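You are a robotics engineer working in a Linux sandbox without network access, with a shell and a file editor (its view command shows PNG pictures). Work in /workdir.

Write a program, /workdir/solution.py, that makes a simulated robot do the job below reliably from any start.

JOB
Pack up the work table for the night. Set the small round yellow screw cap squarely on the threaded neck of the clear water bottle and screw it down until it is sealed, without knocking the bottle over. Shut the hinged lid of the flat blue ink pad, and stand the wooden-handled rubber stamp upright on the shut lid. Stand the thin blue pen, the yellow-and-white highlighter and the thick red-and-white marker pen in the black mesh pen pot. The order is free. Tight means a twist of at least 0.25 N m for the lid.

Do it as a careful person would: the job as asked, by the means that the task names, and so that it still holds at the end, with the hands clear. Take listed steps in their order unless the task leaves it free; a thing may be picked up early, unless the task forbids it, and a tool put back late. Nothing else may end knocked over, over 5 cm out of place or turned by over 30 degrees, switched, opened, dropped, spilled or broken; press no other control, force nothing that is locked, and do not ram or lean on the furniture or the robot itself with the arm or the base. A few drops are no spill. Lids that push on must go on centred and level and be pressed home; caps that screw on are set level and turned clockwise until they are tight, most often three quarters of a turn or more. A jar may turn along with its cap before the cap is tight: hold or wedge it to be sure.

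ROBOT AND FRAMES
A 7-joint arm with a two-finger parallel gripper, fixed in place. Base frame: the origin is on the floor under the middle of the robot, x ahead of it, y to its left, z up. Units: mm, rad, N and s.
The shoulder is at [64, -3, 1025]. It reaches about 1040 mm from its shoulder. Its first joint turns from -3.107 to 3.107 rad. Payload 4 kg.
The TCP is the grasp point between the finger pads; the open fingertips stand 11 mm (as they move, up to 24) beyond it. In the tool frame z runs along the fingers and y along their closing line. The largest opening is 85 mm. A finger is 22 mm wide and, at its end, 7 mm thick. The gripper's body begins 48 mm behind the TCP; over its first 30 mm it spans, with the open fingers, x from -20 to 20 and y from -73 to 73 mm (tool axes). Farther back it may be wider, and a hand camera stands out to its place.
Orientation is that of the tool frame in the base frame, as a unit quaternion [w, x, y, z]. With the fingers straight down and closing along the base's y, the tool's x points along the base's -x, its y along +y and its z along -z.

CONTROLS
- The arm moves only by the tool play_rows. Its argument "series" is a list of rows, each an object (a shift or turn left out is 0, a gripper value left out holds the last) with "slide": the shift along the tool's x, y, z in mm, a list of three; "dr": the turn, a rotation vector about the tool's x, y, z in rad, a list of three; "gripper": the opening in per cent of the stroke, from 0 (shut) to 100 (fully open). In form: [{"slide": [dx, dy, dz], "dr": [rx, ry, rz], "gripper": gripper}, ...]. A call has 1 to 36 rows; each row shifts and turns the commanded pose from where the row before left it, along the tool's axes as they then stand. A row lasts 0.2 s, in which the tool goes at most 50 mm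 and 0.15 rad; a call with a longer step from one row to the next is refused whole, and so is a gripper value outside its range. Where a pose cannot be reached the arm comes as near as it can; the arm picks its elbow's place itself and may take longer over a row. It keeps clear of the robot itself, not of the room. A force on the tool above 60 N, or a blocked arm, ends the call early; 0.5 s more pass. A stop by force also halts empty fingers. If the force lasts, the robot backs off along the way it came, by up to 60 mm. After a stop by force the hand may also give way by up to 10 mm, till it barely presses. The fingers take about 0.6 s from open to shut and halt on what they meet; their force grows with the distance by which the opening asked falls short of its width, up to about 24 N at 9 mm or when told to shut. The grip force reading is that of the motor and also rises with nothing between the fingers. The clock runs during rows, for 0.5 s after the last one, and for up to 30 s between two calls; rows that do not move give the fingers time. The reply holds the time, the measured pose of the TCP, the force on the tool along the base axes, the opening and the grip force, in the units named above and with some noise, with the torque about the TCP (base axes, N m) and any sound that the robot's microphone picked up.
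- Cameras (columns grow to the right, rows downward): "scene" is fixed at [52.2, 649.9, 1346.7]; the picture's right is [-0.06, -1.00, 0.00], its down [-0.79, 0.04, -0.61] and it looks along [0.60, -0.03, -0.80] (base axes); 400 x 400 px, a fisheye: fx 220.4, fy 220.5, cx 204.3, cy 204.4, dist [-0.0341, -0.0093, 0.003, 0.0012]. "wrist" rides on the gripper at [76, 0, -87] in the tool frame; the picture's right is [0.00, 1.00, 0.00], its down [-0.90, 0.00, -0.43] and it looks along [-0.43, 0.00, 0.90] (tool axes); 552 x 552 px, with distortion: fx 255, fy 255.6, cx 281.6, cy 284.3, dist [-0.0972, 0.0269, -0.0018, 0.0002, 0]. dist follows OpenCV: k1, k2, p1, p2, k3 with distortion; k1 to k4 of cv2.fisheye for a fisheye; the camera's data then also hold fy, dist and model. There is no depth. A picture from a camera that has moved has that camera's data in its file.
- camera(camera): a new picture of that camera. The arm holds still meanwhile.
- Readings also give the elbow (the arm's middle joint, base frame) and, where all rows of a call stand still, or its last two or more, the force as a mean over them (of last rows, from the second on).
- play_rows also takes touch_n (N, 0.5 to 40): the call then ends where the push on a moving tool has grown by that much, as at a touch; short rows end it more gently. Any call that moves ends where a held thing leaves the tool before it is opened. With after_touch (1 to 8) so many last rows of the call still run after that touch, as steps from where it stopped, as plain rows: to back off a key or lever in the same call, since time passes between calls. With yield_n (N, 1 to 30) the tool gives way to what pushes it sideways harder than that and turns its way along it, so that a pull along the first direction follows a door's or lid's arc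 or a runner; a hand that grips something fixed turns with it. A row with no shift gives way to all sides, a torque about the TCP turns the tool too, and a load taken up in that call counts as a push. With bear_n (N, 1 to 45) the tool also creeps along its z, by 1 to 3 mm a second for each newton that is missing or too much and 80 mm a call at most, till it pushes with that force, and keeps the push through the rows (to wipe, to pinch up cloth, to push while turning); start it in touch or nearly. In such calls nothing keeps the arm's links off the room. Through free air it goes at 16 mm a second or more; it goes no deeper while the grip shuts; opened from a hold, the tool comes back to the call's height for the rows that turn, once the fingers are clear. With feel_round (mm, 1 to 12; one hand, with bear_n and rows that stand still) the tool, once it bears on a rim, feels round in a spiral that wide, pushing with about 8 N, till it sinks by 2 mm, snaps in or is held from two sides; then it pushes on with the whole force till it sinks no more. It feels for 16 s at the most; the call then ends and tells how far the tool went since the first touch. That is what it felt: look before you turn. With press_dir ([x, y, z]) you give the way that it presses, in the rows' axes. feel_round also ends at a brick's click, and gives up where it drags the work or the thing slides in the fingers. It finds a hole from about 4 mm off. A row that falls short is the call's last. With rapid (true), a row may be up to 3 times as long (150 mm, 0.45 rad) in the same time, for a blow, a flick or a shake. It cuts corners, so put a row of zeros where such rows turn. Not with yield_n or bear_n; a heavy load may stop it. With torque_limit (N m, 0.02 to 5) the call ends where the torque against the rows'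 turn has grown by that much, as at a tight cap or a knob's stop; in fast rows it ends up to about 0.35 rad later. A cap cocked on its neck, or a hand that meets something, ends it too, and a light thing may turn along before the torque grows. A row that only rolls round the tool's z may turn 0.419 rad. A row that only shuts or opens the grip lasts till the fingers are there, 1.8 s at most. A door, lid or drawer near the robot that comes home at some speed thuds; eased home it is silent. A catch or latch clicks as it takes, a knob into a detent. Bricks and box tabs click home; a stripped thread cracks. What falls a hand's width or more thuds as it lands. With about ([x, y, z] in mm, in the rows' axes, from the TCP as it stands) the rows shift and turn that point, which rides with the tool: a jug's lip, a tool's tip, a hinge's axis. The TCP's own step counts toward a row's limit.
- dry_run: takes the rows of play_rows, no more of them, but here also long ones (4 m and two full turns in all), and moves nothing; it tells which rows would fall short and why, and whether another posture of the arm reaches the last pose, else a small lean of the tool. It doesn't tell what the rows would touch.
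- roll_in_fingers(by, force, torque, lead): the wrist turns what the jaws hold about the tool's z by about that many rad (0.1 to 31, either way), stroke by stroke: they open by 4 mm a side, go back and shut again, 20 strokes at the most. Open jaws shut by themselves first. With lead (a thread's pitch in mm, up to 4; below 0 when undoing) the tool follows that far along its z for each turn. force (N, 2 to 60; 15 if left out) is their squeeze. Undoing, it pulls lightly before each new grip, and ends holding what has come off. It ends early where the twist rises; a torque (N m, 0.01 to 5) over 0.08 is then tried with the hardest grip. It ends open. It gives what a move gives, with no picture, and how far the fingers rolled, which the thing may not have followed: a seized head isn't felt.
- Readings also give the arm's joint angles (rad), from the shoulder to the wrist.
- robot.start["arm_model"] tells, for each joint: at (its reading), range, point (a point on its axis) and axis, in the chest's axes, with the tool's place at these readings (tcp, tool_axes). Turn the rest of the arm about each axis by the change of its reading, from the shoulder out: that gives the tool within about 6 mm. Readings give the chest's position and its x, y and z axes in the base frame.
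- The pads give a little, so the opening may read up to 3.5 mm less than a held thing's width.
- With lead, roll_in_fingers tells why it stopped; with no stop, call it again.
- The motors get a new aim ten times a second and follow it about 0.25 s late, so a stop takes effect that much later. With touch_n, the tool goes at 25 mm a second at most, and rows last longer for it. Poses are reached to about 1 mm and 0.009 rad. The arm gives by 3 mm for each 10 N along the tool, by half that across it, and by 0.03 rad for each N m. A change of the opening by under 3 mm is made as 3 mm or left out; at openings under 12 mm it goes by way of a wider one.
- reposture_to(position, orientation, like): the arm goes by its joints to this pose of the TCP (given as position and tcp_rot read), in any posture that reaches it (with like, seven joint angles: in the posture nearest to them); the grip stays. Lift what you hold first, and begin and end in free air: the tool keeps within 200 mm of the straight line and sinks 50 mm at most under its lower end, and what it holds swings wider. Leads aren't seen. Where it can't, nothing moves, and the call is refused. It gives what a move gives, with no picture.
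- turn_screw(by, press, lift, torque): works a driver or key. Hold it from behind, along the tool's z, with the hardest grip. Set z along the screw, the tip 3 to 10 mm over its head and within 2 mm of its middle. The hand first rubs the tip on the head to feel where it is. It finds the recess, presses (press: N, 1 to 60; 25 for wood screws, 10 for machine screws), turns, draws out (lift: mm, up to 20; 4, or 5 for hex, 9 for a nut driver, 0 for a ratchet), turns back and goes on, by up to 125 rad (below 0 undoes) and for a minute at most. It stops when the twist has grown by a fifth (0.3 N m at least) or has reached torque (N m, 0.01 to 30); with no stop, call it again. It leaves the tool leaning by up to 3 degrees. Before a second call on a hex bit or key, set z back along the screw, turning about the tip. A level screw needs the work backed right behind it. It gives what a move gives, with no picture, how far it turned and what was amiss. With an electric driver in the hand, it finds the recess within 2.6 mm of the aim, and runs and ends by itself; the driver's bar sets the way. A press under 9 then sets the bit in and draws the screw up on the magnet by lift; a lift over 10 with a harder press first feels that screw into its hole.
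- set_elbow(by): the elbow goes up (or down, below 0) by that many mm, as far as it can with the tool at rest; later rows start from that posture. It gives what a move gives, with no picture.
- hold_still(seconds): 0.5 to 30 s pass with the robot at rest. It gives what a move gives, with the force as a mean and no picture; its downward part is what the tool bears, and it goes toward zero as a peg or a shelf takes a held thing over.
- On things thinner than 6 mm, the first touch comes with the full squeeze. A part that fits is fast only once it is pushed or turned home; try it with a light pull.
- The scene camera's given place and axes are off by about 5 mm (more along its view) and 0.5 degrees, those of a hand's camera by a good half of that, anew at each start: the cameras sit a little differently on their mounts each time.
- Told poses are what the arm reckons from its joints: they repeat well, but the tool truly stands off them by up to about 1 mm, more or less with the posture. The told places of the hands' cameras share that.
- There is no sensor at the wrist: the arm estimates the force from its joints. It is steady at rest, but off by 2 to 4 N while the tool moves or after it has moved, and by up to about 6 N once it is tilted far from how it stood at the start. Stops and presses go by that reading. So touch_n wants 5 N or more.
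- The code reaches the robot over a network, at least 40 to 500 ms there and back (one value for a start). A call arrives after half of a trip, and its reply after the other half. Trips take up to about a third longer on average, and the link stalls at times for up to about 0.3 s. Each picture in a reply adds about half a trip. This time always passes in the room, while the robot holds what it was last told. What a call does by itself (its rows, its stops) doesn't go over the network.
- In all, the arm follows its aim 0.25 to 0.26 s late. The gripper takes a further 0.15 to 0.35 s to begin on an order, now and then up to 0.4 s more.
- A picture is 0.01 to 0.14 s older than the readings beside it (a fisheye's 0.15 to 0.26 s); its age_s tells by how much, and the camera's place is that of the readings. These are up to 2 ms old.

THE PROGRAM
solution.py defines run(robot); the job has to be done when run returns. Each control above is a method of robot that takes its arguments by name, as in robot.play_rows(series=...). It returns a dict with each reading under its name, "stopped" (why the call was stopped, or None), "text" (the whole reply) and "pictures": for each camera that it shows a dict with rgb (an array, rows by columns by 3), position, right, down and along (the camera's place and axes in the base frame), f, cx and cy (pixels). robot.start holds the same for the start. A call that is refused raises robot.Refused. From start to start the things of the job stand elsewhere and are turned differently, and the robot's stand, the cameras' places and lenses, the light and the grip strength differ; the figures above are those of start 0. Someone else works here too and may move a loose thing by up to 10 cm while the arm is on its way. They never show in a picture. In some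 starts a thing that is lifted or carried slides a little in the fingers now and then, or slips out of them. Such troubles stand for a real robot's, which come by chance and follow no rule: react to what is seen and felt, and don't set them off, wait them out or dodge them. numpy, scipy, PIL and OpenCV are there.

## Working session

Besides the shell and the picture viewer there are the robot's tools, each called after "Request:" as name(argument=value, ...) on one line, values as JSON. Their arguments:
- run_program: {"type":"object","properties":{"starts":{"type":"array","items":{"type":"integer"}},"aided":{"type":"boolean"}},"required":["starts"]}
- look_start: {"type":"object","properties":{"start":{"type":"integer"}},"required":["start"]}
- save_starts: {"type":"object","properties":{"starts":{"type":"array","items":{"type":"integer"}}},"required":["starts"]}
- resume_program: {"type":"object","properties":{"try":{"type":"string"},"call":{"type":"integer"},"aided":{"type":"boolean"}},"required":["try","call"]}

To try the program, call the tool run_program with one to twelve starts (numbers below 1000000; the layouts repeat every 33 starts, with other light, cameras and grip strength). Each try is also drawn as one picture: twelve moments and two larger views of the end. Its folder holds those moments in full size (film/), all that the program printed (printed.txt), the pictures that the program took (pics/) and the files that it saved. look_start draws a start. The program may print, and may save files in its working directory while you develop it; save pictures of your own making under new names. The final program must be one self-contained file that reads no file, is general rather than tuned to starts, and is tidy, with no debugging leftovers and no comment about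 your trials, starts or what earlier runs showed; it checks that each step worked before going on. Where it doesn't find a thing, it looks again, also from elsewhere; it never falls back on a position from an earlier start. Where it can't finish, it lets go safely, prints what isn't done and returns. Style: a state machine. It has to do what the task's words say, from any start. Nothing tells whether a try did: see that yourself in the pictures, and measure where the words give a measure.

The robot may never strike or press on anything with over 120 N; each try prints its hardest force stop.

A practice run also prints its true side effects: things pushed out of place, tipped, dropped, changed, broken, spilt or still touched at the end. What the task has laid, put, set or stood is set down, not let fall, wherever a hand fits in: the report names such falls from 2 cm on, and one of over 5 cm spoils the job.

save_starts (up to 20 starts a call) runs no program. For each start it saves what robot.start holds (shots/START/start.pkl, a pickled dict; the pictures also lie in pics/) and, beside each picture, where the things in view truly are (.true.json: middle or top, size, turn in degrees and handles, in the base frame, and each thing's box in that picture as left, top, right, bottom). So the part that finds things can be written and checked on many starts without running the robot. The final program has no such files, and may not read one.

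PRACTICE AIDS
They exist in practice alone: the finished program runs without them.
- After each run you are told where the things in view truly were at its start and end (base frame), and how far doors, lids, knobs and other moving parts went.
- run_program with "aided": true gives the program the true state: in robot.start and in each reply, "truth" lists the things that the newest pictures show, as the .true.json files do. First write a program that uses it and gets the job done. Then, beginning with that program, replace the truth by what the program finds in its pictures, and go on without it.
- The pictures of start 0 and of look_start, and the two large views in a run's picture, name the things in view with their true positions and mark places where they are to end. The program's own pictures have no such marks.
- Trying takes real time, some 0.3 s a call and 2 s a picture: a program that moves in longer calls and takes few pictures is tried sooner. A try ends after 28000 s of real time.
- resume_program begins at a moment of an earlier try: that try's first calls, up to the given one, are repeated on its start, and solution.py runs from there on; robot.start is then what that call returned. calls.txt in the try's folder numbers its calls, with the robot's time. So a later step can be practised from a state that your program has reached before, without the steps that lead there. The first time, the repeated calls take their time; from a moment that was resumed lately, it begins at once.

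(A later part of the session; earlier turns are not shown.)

```bash
cd /workdir && ls runs/045_start4 | head -5 && wc -l runs/045_start4/log.txt && cut -c1-220 runs/045_start4/log.txt | head -120
```

```text
calls.txt
film
film.png
log.txt
pics
509 runs/045_start4/log.txt
[100] == survey 
[100] go 2 room 133.14 cost 0.30 [-0.38,-0.23,0.,1.65,-0.11,1.44,0.38]
[106] go 1 room 131.69 cost 0.26 [0.7,-0.11,0.,1.56,0.14,1.42,-0.5]
[110] go 1 room 149.65 cost 0.13 [1.19,0.3,0.,1.1,0.19,1.51,-0.68]
[113] go 1 room 68.74 cost 1.34 [0.49,0.63,0.,0.66,0.,1.85,1.41]
[120] go 1 room 58.39 cost 0.46 [0.4,0.28,0.,1.3,0.06,1.07,-0.12]
[126] go 1 room 63.41 cost 0.95 [0.26,0.52,0.,0.85,0.,1.77,-1.56]
[132] calib 1448 [0.02,0.3,0.12] [4.26,-0.04,-0.54] 782.02
[132] find BOTTLE 0.75/0.14 [575.9,181.6]    err -0.1,0.6 v6 
[132] find POT 0.82/0.32 [722.5,97.4]    err 1.5,0.4 v6 
[132] find PAD 0.58/0.57 [719.6,92.1] 49   err 364.6,-314.9 v6 
[132] find STAMP 0.55/0.19 [416.3,470.9]    err -6.7,-7.1,25.0 tilt 88 v6 LOW
[132] find MARKER 0.84/0.02 [391.1,-42.] 269   err -0.1,1.5,2.0 tilt 90 v6 
[132] find HIGHLIGHTER 0.83/0.01 [490.3,11.2] 269   err -0.8,1.4,2.5 tilt 90 v6 
[132] find THIN_PEN 0.74/0.21 [397.1,100.4] 14   err 2.1,-0.6,2.0 tilt 0 v6 
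[132] find CAP 0.95/0.53 [460.1,299.8]    err 0.1,-0.2,2.5 tilt 0 v6 
[132] == choose 
[132] == shut_lid ink pad
[132] TROUBLE the arm has no free way there
[132] == recover ink pad
[132] == choose ink pad
[132] == shut_lid ink pad
[132] TROUBLE the arm has no free way there
[132] == recover ink pad
[132] == choose ink pad
[132] == shut_lid ink pad
[132] TROUBLE the arm has no free way there
[132] == recover ink pad
[132] == choose ink pad
[132] == pick marker pen
[148] go 2 room 41.28 cost 30.69 [0.51,0.4,0.,1.96,0.45,1.06,-2.38]
[154] find MARKER 0.89/0.00 [391.5,-41.6] 269   err 0.4,1.9,2.0 tilt 90 v7 
[159] confirm marker pen 1.00 0.90 0.23 0.00 v8
[164] came down True -1.59 [-0.9,0.2,1.]
[167] grip 17.10 [-0.99,-0.03,0.56]
[167] held MARKER 0.90 bias [-0.13,3.76,-0.02] change [0.,0.,0.] px 2.2 true [1.51,0.61,1.21] v9
[170] == put_down marker pen
[170] go 1 room 41.16 cost 25.44 [0.36,0.54,0.,2.02,0.51,0.88,-2.49]
[177] lowered True [0.33,0.12,-0.37] [-0.7,-0.8,0.8]
[180] == choose marker pen
[180] == pick marker pen
[181] go 1 room 39.20 cost 30.35 [0.46,0.46,0.,1.87,0.4,1.12,-2.43]
[184] find MARKER 0.89/0.00 [391.2,-41.9] -101   err 0.8,1.7,0.4 tilt 90 v10 
[188] confirm marker pen 1.00 0.90 0.55 0.00 v11
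[193] came down True 0.00 [-1.2,0.5,1.2]
[199] grip 17.10 [-0.15,0.04,0.68]
[199] held MARKER 0.91 bias [-0.52,2.89,-0.03] change [0.,0.,0.] px 1.5 true [1.47,0.19,1.17] v12
[202] == put_down marker pen
[202] go 1 room 41.45 cost 25.71 [0.36,0.54,0.,2.03,0.5,0.88,-2.48]
[208] lowered True [-0.3,-0.41,-0.38] [-0.5,-0.9,0.6]
[212] == choose marker pen
[212] == pick marker pen
[213] go 1 room 39.74 cost 30.34 [0.46,0.46,0.,1.87,0.4,1.12,-2.44]
[216] find MARKER 0.90/0.00 [390.6,-42.4] -100   err 0.3,2.2,0.4 tilt 90 v13 
[220] confirm marker pen 1.00 0.90 0.12 0.00 v14
[225] came down True -0.20 [-1.2,-1.3,-0.2]
[227] grip 17.10 [0.73,-1.82,-0.85]
[227] held MARKER 0.91 bias [-0.63,2.83,-0.03] change [0.,0.,0.] px 1.4 true [1.92,-0.43,1.18] v15
[231] == put_down marker pen
[231] go 1 room 30.74 cost 25.51 [0.26,0.61,0.,1.86,0.37,1.03,-2.61]
[237] lowered True [0.62,-0.21,-0.1] [-1.4,-0.8,1.7]
[240] == choose marker pen
[240] == pick highlighter
[242] go 2 room 23.33 cost 31.41 [0.4,0.53,0.,1.65,0.31,1.11,-2.15]
[247] find HIGHLIGHTER 0.91/0.00 [490.3,11.2] 269   err 0.1,1.4,0.7 tilt 90 v16 
[249] confirm highlighter 1.00 0.93 0.51 0.01 v17
[254] came down True 0.29 [-1.4,-0.8,-0.6]
[256] grip 16.30 [-2.05,-0.18,-1.8]
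[256] held HIGHLIGHTER 0.92 bias [0.64,0.38,0.01] change [0.,0.,0.] px 1.1 true [1.33,0.64,0.42] v18
[260] == put_down highlighter
[260] go 1 room 37.74 cost 25.20 [0.35,0.57,0.,1.86,0.41,0.8,-2.05]
[266] lowered True [0.25,-0.34,-0.27] [-0.9,-0.3,0.2]
[270] == choose highlighter
[270] == pick highlighter
[271] go 1 room 34.25 cost 30.91 [0.42,0.47,0.,1.75,0.34,1.02,-2.02]
[274] find HIGHLIGHTER 0.91/0.00 [489.7,10.3] -80   err -0.1,1.6,0.0 tilt 90 v19 
[277] confirm highlighter 1.00 0.92 0.33 0.00 v20
[282] came down True -0.10 [-1.8,0.2,-0.8]
[285] grip 16.30 [-1.05,1.23,-1.17]
[285] held HIGHLIGHTER 0.92 bias [0.59,-0.49,0.01] change [0.,0.,0.] px 0.8 true [1.59,0.44,0.4] v21
[288] == put_down highlighter
[288] go 1 room 38.08 cost 24.88 [0.35,0.57,0.,1.86,0.41,0.8,-2.05]
[295] lowered True [0.22,-0.16,-0.16] [-1.3,-0.3,-0.2]
[298] == choose highlighter
[298] == pick highlighter
[299] go 1 room 34.08 cost 30.92 [0.42,0.47,0.,1.75,0.34,1.02,-2.02]
[302] find HIGHLIGHTER 0.91/0.00 [490.2,10.6] -80   err -0.6,1.9,-0.1 tilt 90 v22 
[304] confirm highlighter 1.00 0.92 0.68 0.00 v23
[309] came down True 0.20 [-1.6,0.5,0.3]
[315] grip 16.00 [-2.58,0.1,-0.4]
[315] held HIGHLIGHTER 0.93 bias [0.57,0.78,-0.] change [0.,0.,0.] px 1.6 true [1.87,0.38,0.69] v24
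[318] == put_down highlighter
[318] go 1 room 38.57 cost 25.39 [0.35,0.57,0.,1.86,0.41,0.8,-2.04]
[325] lowered True [0.42,-0.11,-0.45] [-1.4,0.1,-0.7]
[328] == choose highlighter
[328] == pick thin pen
[328] go 1 room 25.09 cost 32.39 [0.68,0.69,0.7,1.5,-0.37,1.41,-2.81]
[332] find THIN_PEN 0.83/0.00 [397.2,100.5] 14   err 2.2,-0.5,0.6 tilt 0 v25 
[334] confirm thin pen 1.00 0.84 0.17 0.00 v26
[339] came down True -0.19 [-0.1,-0.1,1.5]
[344] grip 9.90 [-1.14,-0.7,0.88]
[344] held THIN_PEN 0.71 bias [-0.04,-1.43,-0.] change [0.,0.,0.] px 0.8 true [2.29,0.02,0.1] v27
[348] == put_down thin pen
[348] go 1 room 45.19 cost 24.98 [0.94,0.69,0.7,1.8,-0.27,1.03,-2.24]
[355] lowered True [-0.09,0.08,-0.88] [0.1,0.9,0.7]
[359] == choose thin pen
[359] == pick thin pen
[360] go 1 room 44.97 cost 31.06 [0.96,0.62,0.7,1.62,-0.2,1.26,-2.33]
[363] find THIN_PEN 0.74/0.00 [397.7,100.] 59   err 2.7,1.0,-0.6 tilt 36 v28 
[365] confirm thin pen 1.00 0.76 0.76 0.00 v29
[370] came down True -0.10 [-0.2,0.1,0.7]
[372] grip 9.90 [0.23,-0.99,-0.9]
[372] held THIN_PEN 0.79 bias [-0.84,4.63,0.] change [0.,0.,0.] px 2.0 true [2.65,0.59,0.09] v30
[376] == put_down thin pen
[376] go 1 room 45.51 cost 25.11 [0.94,0.69,0.7,1.81,-0.27,1.02,-2.24]
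[382] lowered True [0.28,0.12,-0.1] [-1.6,-0.8,0.6]
[386] == choose thin pen
[386] == pick thin pen
[387] go 1 room 44.19 cost 31.07 [0.96,0.63,0.7,1.62,-0.2,1.26,-2.33]
[390] find THIN_PEN 0.74/0.00 [397.9,100.4] 60   err 1.9,1.4,-0.7 tilt 36 v31 
```

View /workdir/runs/045_start4/film.png

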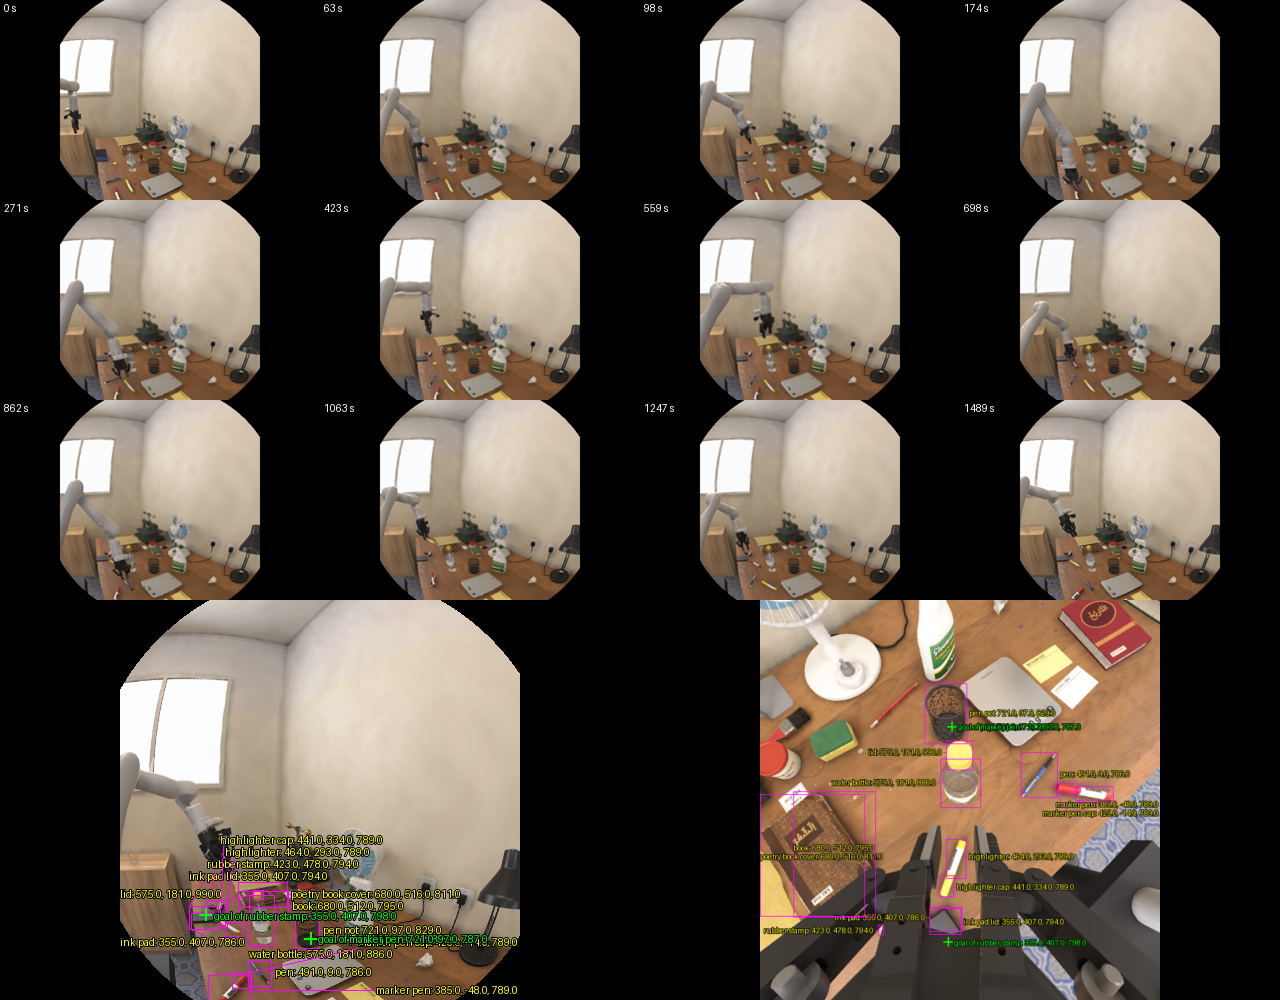

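```bash
cd /workdir && cat src/50_things.py src/60_finding.py
```

```text
# ---------------------------------------------------------------------------- the things

def turned(*profile):
    """A convex round body about z, from (height, radius) pairs."""
    angles = np.linspace(0.0, 2 * math.pi, 20, endpoint=False)
    return np.array([(radius * math.cos(a), radius * math.sin(a), z) for z, radius in profile for a in angles])


def hoop(inner, outer, bottom, top):
    """A ring about z, as convex pieces."""
    corners = np.stack([turned((z, radius)) for radius in (inner, outer) for z in (bottom, top)], 1)
    return list(np.hstack([corners, np.roll(corners, 1, 0)]))


@dataclass(frozen=True, eq=False)
class Thing:
    """A thing in one of the forms in which it can rest. Its origin is in the part that is searched for."""
    name: str
    pieces: list        # (colour, convex piece) pairs that pictures are compared with
    bulk: np.ndarray    # (x, y, z, radius): balls that cover a loose thing, or else tops of upright cylinders
    rest: float         # the height of its origin over what it rests on
    radius: float       # half its largest extent
    sure: float         # the least agreement with the pictures that counts as finding it
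    width: float = 0.0  # its width between the fingers, if it is a loose thing
    headings: int = 1   # in how many headings it is searched for
    pitch: float = 0.0  # how far it is turned from upright

    def at(self, pose):
        return [(colour, pose.to_base(piece)) for colour, piece in self.pieces]

    def posts_at(self, pose):
        """Upright cylinders (x, y, radius, top) that the hand keeps off."""
        centres, radii = pose.to_base(self.bulk[:, :3]), self.bulk[:, 3]
        return list(np.column_stack([centres[:, :2], radii, centres[:, 2] + radii * (self.width > 0.0)]))


def upright(name, rest, pieces, bulk, **more):
    """A thing whose pieces and bulk are given from its foot up."""
    return Thing(name, [(colour, piece - rest * UP) for colour, piece in pieces],
                 np.array(bulk, float) - (0.0, 0.0, rest, 0.0), rest, **more)


def lying_pen(name, length, radius, sure, *bands):
    along = np.linspace(radius - length / 2, length / 2 - radius, 8)
    return Thing(name, [(colour, turned((start, radius), (end, radius))) for colour, start, end in bands],
                 np.array([(0.0, 0.0, z, radius + 1.0) for z in along]), radius, length / 2, sure,
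                 width=2 * radius, headings=36, pitch=-math.pi / 2)


NECK_TOP, CAP_SEAT, SEALED_TOP = 213.0, 207.0, 217.0
POT_INSIDE, POT_FLOOR, POT_RIM, PEN_TOPS = 36.0, 7.0, 98.0, 150.0
PAD_HEIGHT = 15.5
HINGE, LID_REACH, LID_THICKNESS = np.array([0.0, 36.0, 0.0]), 72.0, 6.5

CAP = upright("cap", 6.5, [("yellow", turned((0.0, 16.0), (11.5, 16.0), (13.0, 14.5)))],
              [(x, y, 6.5, 8.0) for x in (-7, 7) for y in (-7, 7)], radius=16.0, sure=0.8, width=32.0)
OPEN_CAP = replace(CAP, pitch=-math.pi)
CAP_ON_EDGE = replace(CAP, pitch=-math.pi / 2, rest=16.0, headings=18)

BOTTLE = upright("bottle", 199.0, [("yellow", piece) for piece in hoop(14.0, 16.3, 196.7, 201.7)],
                 [(0, 0, 170, 33), (0, 0, 190, 25), (0, 0, 220, 17)], radius=33.0, sure=0.3)
CAPPED_BOTTLE = upright("bottle", 212.0, [("yellow", turned((196.7, 16.3), (201.7, 16.3))),
                                          ("yellow", turned((205.0, 16.0), (216.5, 16.0), (218.0, 14.5)))],
                        [(0, 0, 170, 33), (0, 0, 190, 25), (0, 0, 220, 17)], radius=33.0, sure=0.7)

POT = upright("pen pot", 5.0, [("black", piece) for piece in [turned((0.0, 39.0), (POT_FLOOR, 39.0)),
                                                             *hoop(POT_INSIDE, 40.5, POT_RIM - 5.0, POT_RIM)]],
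              [(0, 0, POT_RIM, 41)], radius=41.0, sure=0.48)

STAMP = upright("stamp", 62.0, [("maroon", turned((20.0, 6.5), (40.0, 6.5))),
                                ("maroon", turned((38.0, 6.5), (52.0, 11.5), (63.0, 13.6), (70.0, 12.0), (75.0, 6.0)))],
                [(0, 0, 62, 14), (0, 0, 38, 10), *((x, y, 11, 15) for x in (-16, 16) for y in (-16, 16))],
                radius=37.0, sure=0.6, width=28.0)
LYING_STAMP = replace(STAMP, pitch=-math.pi / 2, rest=13.6, radius=45.0, headings=24)
STAMP_ON_END = replace(LYING_STAMP, pitch=LYING_STAMP.pitch - 0.38)

PAD_BULK = [(x, y, PAD_HEIGHT, 23) for x in (-38, 0, 38) for y in (-19, 19)]
SHUT_PAD = upright("ink pad", 9.0, [("grey", box((-55.0, 55.0), (-36.0, 36.0), (0.0, PAD_HEIGHT)))],
                   PAD_BULK, radius=66.0, sure=0.6, headings=36)
STAMPED_PAD = replace(SHUT_PAD, sure=0.38)
PAD = upright("ink pad", 9.0, [("black", box((-55.0, 55.0), (-36.0, 36.0), (0.0, 8.0))),
                               ("blue", box((-50.3, 50.3), (-31.0, 31.0), (10.0,)))],
              PAD_BULK + [(x, 52, 82, 20) for x in (-42, -14, 14, 42)], radius=66.0, sure=0.55, headings=36)

MARKER = lying_pen("marker pen", 134.0, 9.0, 0.5, ("red", -67.0, -51.0), ("white", -51.0, 13.0), ("red", 13.0, 67.0))
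HIGHLIGHTER = lying_pen("highlighter", 121.0, 8.5, 0.5,
                        ("yellow", -60.5, -45.0), ("white", -45.0, 11.0), ("yellow", 11.0, 60.5))
THIN_PEN = lying_pen("thin pen", 142.0, 5.0, 0.42, ("blue", -62.0, 22.0), ("black", 22.0, 54.0))
PENS = (MARKER, HIGHLIGHTER, THIN_PEN)

FORMS = {CAP: [CAP, CAP_ON_EDGE], STAMP: [STAMP, LYING_STAMP, STAMP_ON_END], PAD: [PAD, SHUT_PAD],
         BOTTLE: [BOTTLE, CAPPED_BOTTLE]}
RIGHTED = {OPEN_CAP: CAP_ON_EDGE, CAP_ON_EDGE: CAP, LYING_STAMP: STAMP, STAMP_ON_END: STAMP}


def lid_pose(angle):
    """The axes of the pad's lid when it is open by angle: from the hinge, -y runs along it and z out of its back."""
    return Pose(HINGE, turn([-angle, 0.0, 0.0]))


@dataclass(frozen=True)
class Sighting:
    """How a thing rests, and how well its shape suits the pictures there."""
    form: Thing
    x: float
    y: float
    support: float
    heading: float = 0.0
    pitch: float = 0.0
    lid: float = 0.0
    agreement: float = 0.0

    @property
    def pose(self):
        return Pose(np.array([self.x, self.y, self.support + self.form.rest]),
                    turn(self.heading * UP) @ turn([0.0, self.form.pitch + self.pitch, 0.0]))

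    def pieces(self):
        pose = self.pose
        pieces = self.form.at(pose)
        if self.form is PAD:
            lid = box((-55.0, 55.0), (-LID_REACH, 0.0), (0.0, LID_THICKNESS))
            pieces.append(("black", pose.carrying(lid_pose(self.lid)).to_base(lid)))
        return pieces


# ---------------------------------------------------------------------------- finding things

COLOURS = ("yellow", "red", "maroon", "blue", "black", "grey", "white", "wood")
MAP_STEP = 2.0


def colour_evidence(view):
    """For each colour, how surely each pixel shows it: from -1 to 1, and 0 where the hand hides it."""
    red, green, blue = np.moveaxis(np.log(view.rgb.astype(np.float32) + 8.0), 2, 0)
    warm, cool = red - green, blue - green
    tint = warm + 0.83 * cool
    wood = (warm > 0.2) & (np.abs(tint) < 0.1) & (view.free > 0)
    light = green - np.median(np.r_[green[wood], [math.log(135.0)] * 2000])
    glare = np.clip((view.rgb[..., 0] - 240.0) / 12.0, 0.0, 1.0)
    tests = {"yellow": [(-tint - 0.13 - 0.09 * glare) / 0.07, (warm + 0.12) / 0.06, (light + 0.9) / 0.2],
             "red": [(tint - 0.5) / 0.2],
             "maroon": [(tint - 0.16) / 0.08, (0.8 - tint) / 0.15],
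             "blue": [(cool - warm - 0.15) / 0.15],
             "black": [(-light - 0.18) / 0.12, (0.25 - warm) / 0.08, (0.3 + warm - cool) / 0.1],
             "grey": [(0.2 - light) / 0.3, (0.2 - warm) / 0.07, (0.06 + warm - cool) / 0.06],
             "white": [(light - 0.2) / 0.1, (cool + 0.18) / 0.08, (0.2 - warm) / 0.1],
             "wood": [(warm - 0.2) / 0.06, (0.12 - np.abs(tint)) / 0.05]}
    return [(np.clip(np.min(tests[colour], 0), -1.0, 1.0) * view.free).astype(np.float32) for colour in COLOURS]


def paint(size, pieces, pixels, depths):
    """A map of which colour (counted from 1) each pixel should show; near pieces hide far ones."""
    canvas = np.zeros(size, np.uint8)
    for i in np.argsort(depths)[::-1]:
        fill_outline(canvas, pixels[i], COLOURS.index(pieces[i][0]) + 1)
    return canvas


class Window:
    """The part of a view round a thing, scaled to a handy size, to compare shapes with."""

    def __init__(self, view, pieces):
        self.view = view
        points = np.vstack([piece for _, piece in pieces])
        pixels = view.project(points)
        per_mm = view.focal[0] / np.linalg.norm(points.mean(0) - view.camera.p)
        self.corner = pixels.min(0) - 14.0 * per_mm
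        span = pixels.max(0) + 14.0 * per_mm - self.corner
        self.zoom = math.sqrt(20000.0 / span.prod())
        self.blur, self.rim = (1.0 + per_mm) * self.zoom, 5.0 * per_mm * self.zoom
        columns, rows = np.meshgrid(*(np.arange(length * self.zoom) for length in span))
        grid = np.dstack([columns, rows]) / self.zoom + self.corner
        self.free = sample(view.free, grid) > 0
        self.evidence = np.stack([np.zeros(self.free.shape)] + [sample(layer, grid) for layer in view.evidence])
        self.index = np.arange(self.free.size).reshape(self.free.shape)

    def paint(self, pieces):
        points = np.vstack([piece for _, piece in pieces])
        starts = np.cumsum([0] + [len(piece) for _, piece in pieces])
        pixels = np.split((self.view.project(points) - self.corner) * self.zoom, starts[1:-1])
        middles = np.add.reduceat(points, starts[:-1]) / np.diff(starts)[:, None]
        return paint(self.free.shape, pieces, pixels, np.linalg.norm(middles - self.view.camera.p, axis=1))

    def support(self, pieces):
        """The number of the picture's pixels that speak for this shape, less those against it."""
        return self.evidence.take(self.paint(pieces) * np.int64(self.free.size) + self.index).sum() / self.zoom ** 2

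    def in_sight(self, pieces):
        painted = self.paint(pieces) > 0
        return (painted & self.free).sum() / max(painted.sum(), 1)

    def agreement(self, pieces):
        """Near 1 where each part shows its colour and that colour ends at the outline."""
        painted = self.paint(pieces)
        layers = [layer for layer in np.unique(painted[self.free]) if layer]
        if not layers:
            return 0.0
        away, nearest = distance_transform_edt(painted == 0, return_indices=True)
        shown = (self.evidence.take(painted[tuple(nearest)] * np.int64(self.free.size) + self.index) + 1.0) / 2
        inside = [shown[(painted == layer) & self.free].mean() for layer in layers]
        around = shown[(away > self.blur) & (away < self.blur + self.rim) & self.free]
        return float(np.prod(inside) ** (1.0 / len(inside)) - around.sum() / max(len(around), 1))


def fit(views, shape, start, steps, least_in_sight=0.5, stiffness=0.0):
    """The numbers near start for which shape(numbers) suits the views best, and how well (0 to 1)."""
    start, steps = np.asarray(start, float), np.asarray(steps, float)
    change = np.zeros(len(start))

    def cost(change):
        pieces = shape(start + change * steps)
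        return stiffness * (change @ change) - sum(window.support(pieces) for window in windows)

    for size in (1.0, -0.3):
        pieces = shape(start + change * steps)
        windows = [window for window in (Window(view, pieces) for view in views)
                   if window.in_sight(pieces) > least_in_sight]
        if not windows:
            return start, 0.0
        simplex = change + np.vstack([np.zeros(len(start)), size * np.eye(len(start))])
        change = minimize(cost, change, method="Nelder-Mead",
                          options={"initial_simplex": simplex, "xatol": 0.06 * abs(size), "fatol": np.inf}).x
    best = start + change * steps
    agreements = sorted(window.agreement(shape(best)) for window in windows)
    return best, float(np.mean(agreements[len(agreements) // 2:]))


def template(form, heading):
    """Weights for each colour's map that pick out a thing as seen from straight above."""
    pieces = form.at(Sighting(form, 0.0, 0.0, 0.0, heading).pose)
    half = math.ceil((form.radius + 12.0) / MAP_STEP)
    painted = paint((2 * half + 1,) * 2, pieces, [piece[:, :2] / MAP_STEP + half for _, piece in pieces],
                    [-piece[:, 2].max() for _, piece in pieces])
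    around = cv2.dilate(painted, np.ones((9, 9), np.uint8)) > cv2.dilate(painted, np.ones((3, 3), np.uint8))
    around &= painted == 0
    layers = [layer for layer in np.unique(painted) if layer]
    return {layer - 1: ((painted == layer) / np.sum(painted == layer) - around / around.sum()) / len(layers)
            for layer in layers}


def likely_places(form, views, support, middle, reach, count=4):
    """Rough sightings within reach of middle, where the views, seen from above, look like the thing."""
    offsets = np.arange(-reach - form.radius, reach + form.radius, MAP_STEP)
    x, y = np.meshgrid(middle[0] + offsets, middle[1] + offsets)
    pixels = [view.project(np.dstack([x, y, np.full(x.shape, support + form.rest)])) for view in views]
    seen = sum(sample(view.free, at).astype(np.float32) for view, at in zip(views, pixels))
    maps = {layer: sum(sample(view.evidence[layer] + view.free, at) for view, at in zip(views, pixels)) / (seen + 0.5)
            for layer in template(form, 0.0)}
    headings = np.linspace(0.0, 2 * math.pi, form.headings, endpoint=False)
    scores = np.stack([sum(cv2.filter2D(maps[layer], -1, weights) for layer, weights in template(form, heading).items())
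                       for heading in headings])
    best, places = np.where(np.hypot(x - middle[0], y - middle[1]) < reach, scores.max(0), 0.0), []
    while len(places) < count and best.max() > 0.12:
        i = np.unravel_index(np.argmax(best), best.shape)
        places.append(Sighting(form, x[i], y[i], support, headings[np.argmax(scores[:, i[0], i[1]])]))
        best[np.hypot(x - x[i], y - y[i]) < 25.0] = 0.0
    if form is PAD:
        return [replace(place, heading=place.heading + flip, lid=1.8) for place in places for flip in (0.0, math.pi)]
    return places


def side_up(cap, views):
    """Which way up a flat cap lies: its open side is a dark hollow within a bright rim."""
    rings = [at_height(cap.pose.p, cap.support) + turned((2 * CAP.rest, radius)) for radius in (7.0, 10.5, 14.3)]
    for view in sorted(views, key=lambda view: np.linalg.norm(view.camera.p - cap.pose.p)):
        pixels = view.project(np.stack(rings))
        if sample(view.free, pixels).mean() > 0.8:
            inner, outer, rim = np.median(sample(view.rgb[..., 1], pixels), axis=1)
            return OPEN_CAP if (inner + outer) / 2 < 0.92 * rim else CAP
    return cap.form


def refine(rough, views, fallen=False, least_in_sight=0.5):
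    """Fit a sighting to the views. A fallen thing may also lie on something else, or lean on it."""
    form = rough.form
    steps = {"x": 4.0, "y": 4.0}
    if form.headings > 1:
        steps["heading"] = 0.08
    if form is PAD:
        steps["lid"] = 0.25
    if fallen:
        steps["support"] = 5.0
        if form in (*PENS, LYING_STAMP, STAMP_ON_END):
            steps["pitch"] = 0.15

    def sighting(numbers):
        return replace(rough, **dict(zip(steps, numbers)))

    best, agreement = fit(views, lambda numbers: sighting(numbers).pieces(),
                          [getattr(rough, name) for name in steps], list(steps.values()), least_in_sight)
    seen = replace(sighting(best), agreement=agreement)
    return replace(seen, form=side_up(seen, views)) if form in (CAP, OPEN_CAP) else seen


def backing(sighting, views):
    """How many pixels in all the views speak for a sighting, less those against it."""
    return max(sum(Window(view, sighting.pieces()).support(sighting.pieces()) for view in views), 0.0)


def search(forms, views, support, middle, reach, fallen=False):
    """Sightings of a thing in any of these forms within reach of middle, the best first."""
    found = [refine(rough, views, fallen) for form in forms
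             for rough in likely_places(form, views, support, middle, reach)]
    return sorted(found, key=lambda sighting: -sighting.agreement)
```

```bash
cd /workdir && cat src/00_head.py src/40_camera.py; grep -n "TROUBLE" runs/045_start4/log.txt | cut -c1-150 | tail -12
```

```text
"""Pack up the work table: cap on the bottle, stamp on the shut ink pad, pens in the pot.

The hand camera is calibrated against the table top, and each thing is found by fitting its
shape to the colours in the pictures. A state machine then works through the job: it looks
again just before every grasp and every set-down, and checks each step before it goes on.
Units are mm, rad and N, in the base frame unless a name says otherwise.
"""
import itertools
import math
from dataclasses import dataclass, replace

import cv2
import numpy as np
from scipy.ndimage import distance_transform_edt, gaussian_filter
from scipy.optimize import least_squares, minimize
from scipy.spatial.transform import Rotation

UP = np.array([0.0, 0.0, 1.0])


class Trouble(Exception):
    """A step did not work; the state machine decides what comes next."""


class NoWay(Trouble):
    """The arm cannot carry out any of the plans for a step."""


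# ---------------------------------------------------------------------------- the hand camera

def box(x, y, z):
    """The corners of a box, given its range along each axis."""
    return np.array(list(itertools.product(x, y, z)), float)


def fill_outline(canvas, pixels, value):
    """Fill the convex outline of some points, placed to a sixteenth of a pixel."""
    outline = cv2.convexHull(np.rint(np.clip(pixels, -4000, 4000) * 16).astype(np.int32))
    cv2.fillConvexPoly(canvas, outline, value, cv2.LINE_8, 4)


def sample(picture, pixels):
    """The values of a picture at these pixels; zero outside it."""
    u, v = (pixels[..., i].astype(np.float32).reshape(-1, pixels.shape[-2]) for i in (0, 1))
    return cv2.remap(picture, u, v, cv2.INTER_LINEAR).reshape(pixels.shape[:-1] + picture.shape[2:])


def hand_outline(width):
    """Convex pieces, in tool axes, that cover what the camera sees of its own hand."""
    tip, half = fingertip(width), width / 2
    pad = box((-12.0, 12.0), (half - 1.0, half + 9.0), (tip - 40.0, tip + 1.5))
    link = np.vstack([box((-15.0, 15.0), (half + 3.0, half + 20.0), (tip - 36.0,)),
                      box((-20.0, 20.0), (half / 2 + 5.0, 76.0), (-52.0, -62.0))])
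    knuckle = np.vstack([box((-21.0, 21.0), (half + 2.0, half + 14.0), (tip - 38.0,)),
                         box((-21.0, 21.0), (2.0, 40.0), (-70.0,))])
    body = np.vstack([box((-21.0, 21.0), (-42.0, 42.0), (-47.0,)), box((-40.0, 42.0), (-76.0, 76.0), (-88.0,))])
    return [body] + [piece * (1, side, 1) for piece in (pad, link, knuckle) for side in (-1, 1)]


class View:
    """A picture of the hand camera with its lens and its place."""

    def __init__(self, picture, tool, width):
        self.rgb = np.asarray(picture["rgb"])
        self.size = self.rgb.shape[:2]
        self.tool = tool
        self.told = self.camera = Pose(np.array(picture["position"], float),
                                       Rotation.from_matrix(np.column_stack(
                                           [picture[axis] for axis in ("right", "down", "along")])).as_matrix())
        self.focal = np.array([picture["f"], picture.get("fy", picture["f"])])
        self.centre = np.array([picture["cx"], picture["cy"]])
        self.dist = np.array(picture.get("dist", np.zeros(5)), float)
        self.free = np.ones(self.size, np.uint8)
        self.evidence = []
        self.hide([tool.to_base(piece) for piece in hand_outline(width)])
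        self.evidence = colour_evidence(self)

    def hide(self, pieces):
        """Leave out the part of the picture that these convex pieces cover."""
        hidden = np.zeros(self.size, np.uint8)
        for piece in pieces:
            fill_outline(hidden, self.project(piece), 1)
        self.free = self.free & (1 - cv2.dilate(hidden, np.ones((5, 5), np.uint8)))
        self.evidence = [layer * self.free for layer in self.evidence]

    def set_mount(self, mount):
        """Correct the told place by the mount's error: a turn and a shift in the camera's axes."""
        self.camera = Pose(self.told.to_base(mount[3:]), self.told.R @ turn(mount[:3]))

    def project(self, points):
        local = self.camera.to_tool(points)
        depth = np.maximum(local[..., 2], 0.5 * np.hypot(local[..., 0], local[..., 1]) + 1e-6)
        x, y = local[..., 0] / depth, local[..., 1] / depth
        k1, k2, p1, p2, k3 = self.dist
        r2 = x * x + y * y
        scale = 1.0 + r2 * (k1 + r2 * (k2 + r2 * k3)) + 2.0 * (p1 * y + p2 * x)
        return np.stack([x * scale + p2 * r2, y * scale + p1 * r2], -1) * self.focal + self.centre

    def sights(self, pixels):
        """The directions of pixels, in the camera's axes."""
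        plain = ((pixels - self.centre) / self.focal).reshape(-1, 1, 2).astype(float)
        flat = cv2.undistortPointsIter(plain, np.eye(3), self.dist, None, None, (cv2.TERM_CRITERIA_COUNT, 12, 0))
        return np.concatenate([flat, np.ones((len(flat), 1, 1))], 2).reshape(pixels.shape[:-1] + (3,))

    def meet_level(self, sights, z):
        """Where lines of sight come down to the height z."""
        rays = sights @ self.camera.R.T
        return self.camera.p + rays * ((z - self.camera.p[2]) / np.minimum(rays[..., 2:], -0.05))

    def pixel_grid(self, step):
        rows, columns = np.mgrid[0:self.size[0]:step, 0:self.size[1]:step]
        return np.dstack([columns, rows]).astype(float)

    def texture(self, fine, coarse):
        """The picture's detail between two scales, at an even contrast."""
        grey = np.log(self.rgb.astype(np.float32).sum(2) + 30.0)
        detail = cv2.GaussianBlur(grey, (0, 0), fine) - cv2.GaussianBlur(grey, (0, 0), coarse)
        return detail / np.sqrt(cv2.GaussianBlur(detail ** 2, (0, 0), 2.0 * coarse) + 1e-4)


def sweep_for_table(views):
    """The height at which the pictures agree best with each other."""
    textures = [view.texture(3.0, 10.0) * view.free for view in views]
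    grid = views[0].pixel_grid(6)
    sights = views[0].sights(grid)
    heights = min(view.camera.p[2] for view in views) - np.arange(250.0, 750.0, 6.0)
    agreement = np.zeros(len(heights))
    for first, second in itertools.combinations(range(len(views)), 2):
        own = sample(textures[first], grid)
        for i, z in enumerate(heights):
            other = sample(textures[second], views[second].project(views[first].meet_level(sights, z)))
            agreement[i] += (own * other).sum()
    return heights[np.argmax(agreement)]


def match_table(first, second, table):
    """The lines of sight from two views to the same spots on the table top."""
    grid = first.pixel_grid(1)
    into_second = second.project(first.meet_level(first.sights(grid), table))
    shared = cv2.erode(first.free & sample(second.free, into_second), np.ones((21, 21), np.uint8), borderValue=0)
    own, other = (np.clip(128.0 + 45.0 * texture, 0, 255).astype(np.uint8) for texture in
                  (first.texture(1.0, 5.0), sample(second.texture(1.0, 5.0), into_second)))
    spots = cv2.goodFeaturesToTrack(own, 400, 0.02, 10, mask=shared, blockSize=9)
    if spots is None:
        return np.zeros((2, 0, 3))
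    found, _, error = cv2.calcOpticalFlowPyrLK(own, other, spots, None, winSize=(21, 21), maxLevel=2)
    back = cv2.calcOpticalFlowPyrLK(other, own, found, None, winSize=(21, 21), maxLevel=2)[0]
    good = (np.linalg.norm(back - spots, axis=2)[:, 0] < 0.3) & (error[:, 0] < 30.0)
    if not good.any():
        return np.zeros((2, 0, 3))
    there = second.project(first.meet_level(first.sights(found[good, 0]), table))
    return first.sights(spots[good, 0]), second.sights(there)


def calibrate(views):
    """The mount's error and the table's height that make the pictures of the table top agree."""
    spread = np.array([0.005, 0.005, 0.005, 2.5, 2.5, 2.5])
    best = np.r_[np.zeros(6), sweep_for_table(views)]
    for tolerance in (0.01, 0.003, 0.002):
        matches = [(first, second, *match_table(first, second, best[6]))
                   for first, second in itertools.combinations(views, 2)]

        def misfit(guess):
            for view in views:
                view.set_mount(guess[:6] * spread)
            gaps = np.concatenate([(first.meet_level(a, guess[6]) - second.meet_level(b, guess[6]))[:, :2]
                                   / (first.camera.p[2] - guess[6]) for first, second, a, b in matches])
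            return np.r_[np.arctan(gaps / tolerance).ravel(), guess[:6]]

        best = least_squares(misfit, best).x
    agreeing = np.sum(np.abs(misfit(best)) < 0.6) // 2
    say("calib", agreeing, best[:3] * spread[:3] * 57.3, best[3:6] * spread[3:], best[6])  #DEV
    if agreeing < 150:
        raise Trouble("the pictures of the table do not agree")
    return best[:6] * spread, best[6]


194:[662] TROUBLE it slipped out of the fingers
280:[910] TROUBLE it slipped out of the fingers
284:[914] TROUBLE the arm has no free way there
288:[914] TROUBLE the arm has no free way there
292:[914] TROUBLE the arm has no free way there
376:[1136] TROUBLE the arm has no free way there
381:[1143] TROUBLE the arm has no free way there
386:[1149] TROUBLE the arm has no free way there
390:[1149] TROUBLE the arm has no free way there
394:[1149] TROUBLE the arm has no free way there
398:[1149] TROUBLE the arm has no free way there
406:[1177] TROUBLE a finger came down on something
```

```bash
cd /workdir && sed -n '186,200p;272,280p;294,310p;362,410p' runs/045_start4/log.txt | cut -c1-170
```

```text
[646] == pick marker pen
[648] go 1 room 41.28 cost 30.37 [0.97,0.93,0.,0.93,0.31,1.61,-2.41]
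[650] find MARKER 0.89/0.00 [460.2,299.4] -80   err -0.6,1.0,0.4 tilt 90 v51 
[652] confirm marker pen 1.00 0.89 0.00 0.00 v52
[657] came down True 0.00 [-1.8,-0.4,0.1]
[660] grip 17.10 [-1.8,0.14,-1.09]
[660] held MARKER 0.90 bias [-0.49,3.17,-0.01] change [0.,0.,0.] px 1.8 true [0.8,-0.02,0.86] v53
[662] STOPPED stopped in row 3: the held thing left the tool; the commanded pose is now the measured one
[662] TROUBLE it slipped out of the fingers
[662] == recover marker pen
[666] == choose marker pen
[666] == search marker pen
[666] go 1 room 128.98 cost 0.33 [0.92,0.43,0.,1.22,0.2,1.5,-1.63]
[669] go 1 room 169.48 cost 0.26 [1.34,0.62,0.,1.23,0.53,1.59,-2.11]
[672] find MARKER 0.89/0.00 [458.1,301.4] 280   err -0.6,1.0,0.4 tilt 90 v55 
[892] == pick thin pen
[893] go 1 room 43.75 cost 31.07 [0.96,0.62,0.7,1.62,-0.2,1.26,-2.32]
[896] find THIN_PEN 0.74/0.00 [397.9,100.7] 60   err 1.9,1.7,-0.5 tilt 36 v76 
[899] confirm thin pen 1.00 0.77 0.19 0.01 v77
[904] came down True 0.00 [-0.3,-0.4,0.4]
[908] grip 9.90 [-0.87,0.4,-0.53]
[908] held THIN_PEN 0.79 bias [-0.69,3.94,-0.01] change [0.,0.,0.] px 1.8 true [2.4,1.18,0.24] v78
[910] STOPPED stopped in row 3: the held thing left the tool; the commanded pose is now the measured one
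[910] TROUBLE it slipped out of the fingers
[914] == choose ink pad
[914] == pick marker pen
[916] go 1 room 41.28 cost 30.49 [0.34,0.57,0.,1.67,0.3,1.27,-2.57]
[919] find MARKER 0.85/0.00 [391.5,-41.8] -120   err 0.7,1.7,0.5 tilt 90 v79 
[922] confirm marker pen 1.00 0.88 0.14 0.00 v80
[926] came down True -0.10 [-0.2,-0.3,0.7]
[930] grip 17.50 [-1.18,0.14,0.01]
[930] held MARKER 0.89 bias [-0.96,2.42,-0.01] change [0.,0.,0.] px 1.4 true [1.91,0.25,0.29] v81
[934] == put_down marker pen
[934] go 1 room 41.22 cost 19.34 [0.46,0.53,0.,2.05,0.77,0.68,-2.14]
[941] lowered True [0.35,0.27,-0.67] [-1.2,0.1,-0.7]
[944] == choose marker pen
[944] == pick marker pen
[946] go 1 room 41.28 cost 30.39 [0.59,0.4,0.,1.98,0.59,0.89,-2.05]
[949] find MARKER 0.87/0.00 [490.5,11.2] -60   err -0.8,0.7,0.4 tilt 90 v82 
[953] confirm marker pen 1.00 0.87 0.54 0.00 v83
[958] came down True 0.00 [-2.,1.4,0.5]
[1110] go 1 room 149.84 cost 0.32 [0.68,-0.02,0.,1.79,0.2,1.34,-1.42]
[1113] go 1 room 172.54 cost 0.28 [1.21,0.39,0.,1.62,0.45,1.54,-2.36]
[1118] find THIN_PEN 0.38/0.37 [194.4,227.2] 122   err -204.6,129.2,-0.3 tilt 72 v98 LOW
[1118] go 1 room 173.89 cost 0.27 [1.37,0.24,0.,2.,0.15,1.06,-2.5]
[1121] go 1 room 123.82 cost 2.79 [1.23,0.85,0.7,1.41,-0.43,1.67,-2.9]
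[1124] inspect ('THIN_PEN', 0.11, 122, 5.3, 0.06) ('THIN_PEN', 0.13, 97, 0.0, 0.0) ('THIN_PEN', 0.2, 0, 0.0, 0.0) ('THIN_PEN', 0.09, 0, 0.0, 0.0)
[1124] find THIN_PEN 0.11/0.20 [154.9,254.3] 87 z5.3 p0.06  err -244.1,156.3,5.1 tilt 72 v100 LOW
[1124] go 1 room 97.12 cost 0.35 [0.62,0.33,0.,1.87,0.21,1.04,-2.13]
[1129] go 1 room 88.05 cost 1.79 [1.39,0.57,0.,2.21,0.83,1.02,-2.77]
[1132] inspect ('THIN_PEN', 0.48, 0, 0.0, 0.0) ('THIN_PEN', 0.48, 0, 0.0, 0.0) ('THIN_PEN', 0.48, 0, 0.0, 0.0) ('THIN_PEN', 0.47, 0, 0.0, 0.0)
[1132] find THIN_PEN 0.48/0.00 [400.5,100.2] 61   err 1.5,2.2,-0.3 tilt 72 v102 
[1132] == choose thin pen
[1132] == pick thin pen
[1132] == nudge thin pen
[1136] TROUBLE the arm has no free way there
[1136] == recover thin pen
[1139] == choose thin pen
[1139] == pick thin pen
[1141] == nudge thin pen
[1143] TROUBLE the arm has no free way there
[1143] == recover thin pen
[1143] == choose thin pen
[1143] == pick thin pen
[1147] == nudge thin pen
[1149] TROUBLE the arm has no free way there
[1149] == recover thin pen
[1149] == choose thin pen
[1149] == shut_lid ink pad
[1149] TROUBLE the arm has no free way there
[1149] == recover ink pad
[1149] == choose ink pad
[1149] == shut_lid ink pad
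[1149] TROUBLE the arm has no free way there
[1149] == recover ink pad
[1149] == choose ink pad
[1149] == shut_lid ink pad
[1149] TROUBLE the arm has no free way there
[1149] == recover ink pad
[1149] == choose ink pad
[1149] == pick marker pen
[1153] go 2 room 4.42 cost 37.53 [-0.37,0.29,0.,2.16,-0.59,0.88,2.19]
[1170] find MARKER 0.84/0.03 [404.6,95.5] 261   err 0.5,1.1,-7.3 tilt 82 v103 
[1173] confirm marker pen 1.00 0.82 1.20 0.00 v104
[1177] came down True 8.61 [-1.5,-0.3,1.4]
[1177] TROUBLE a finger came down on something
[1177] == recover marker pen
[1180] == choose marker pen
[1180] == search marker pen
[1180] go 1 room 137.62 cost 0.30 [-0.24,0.04,0.,1.73,-0.2,1.39,1.68]
```

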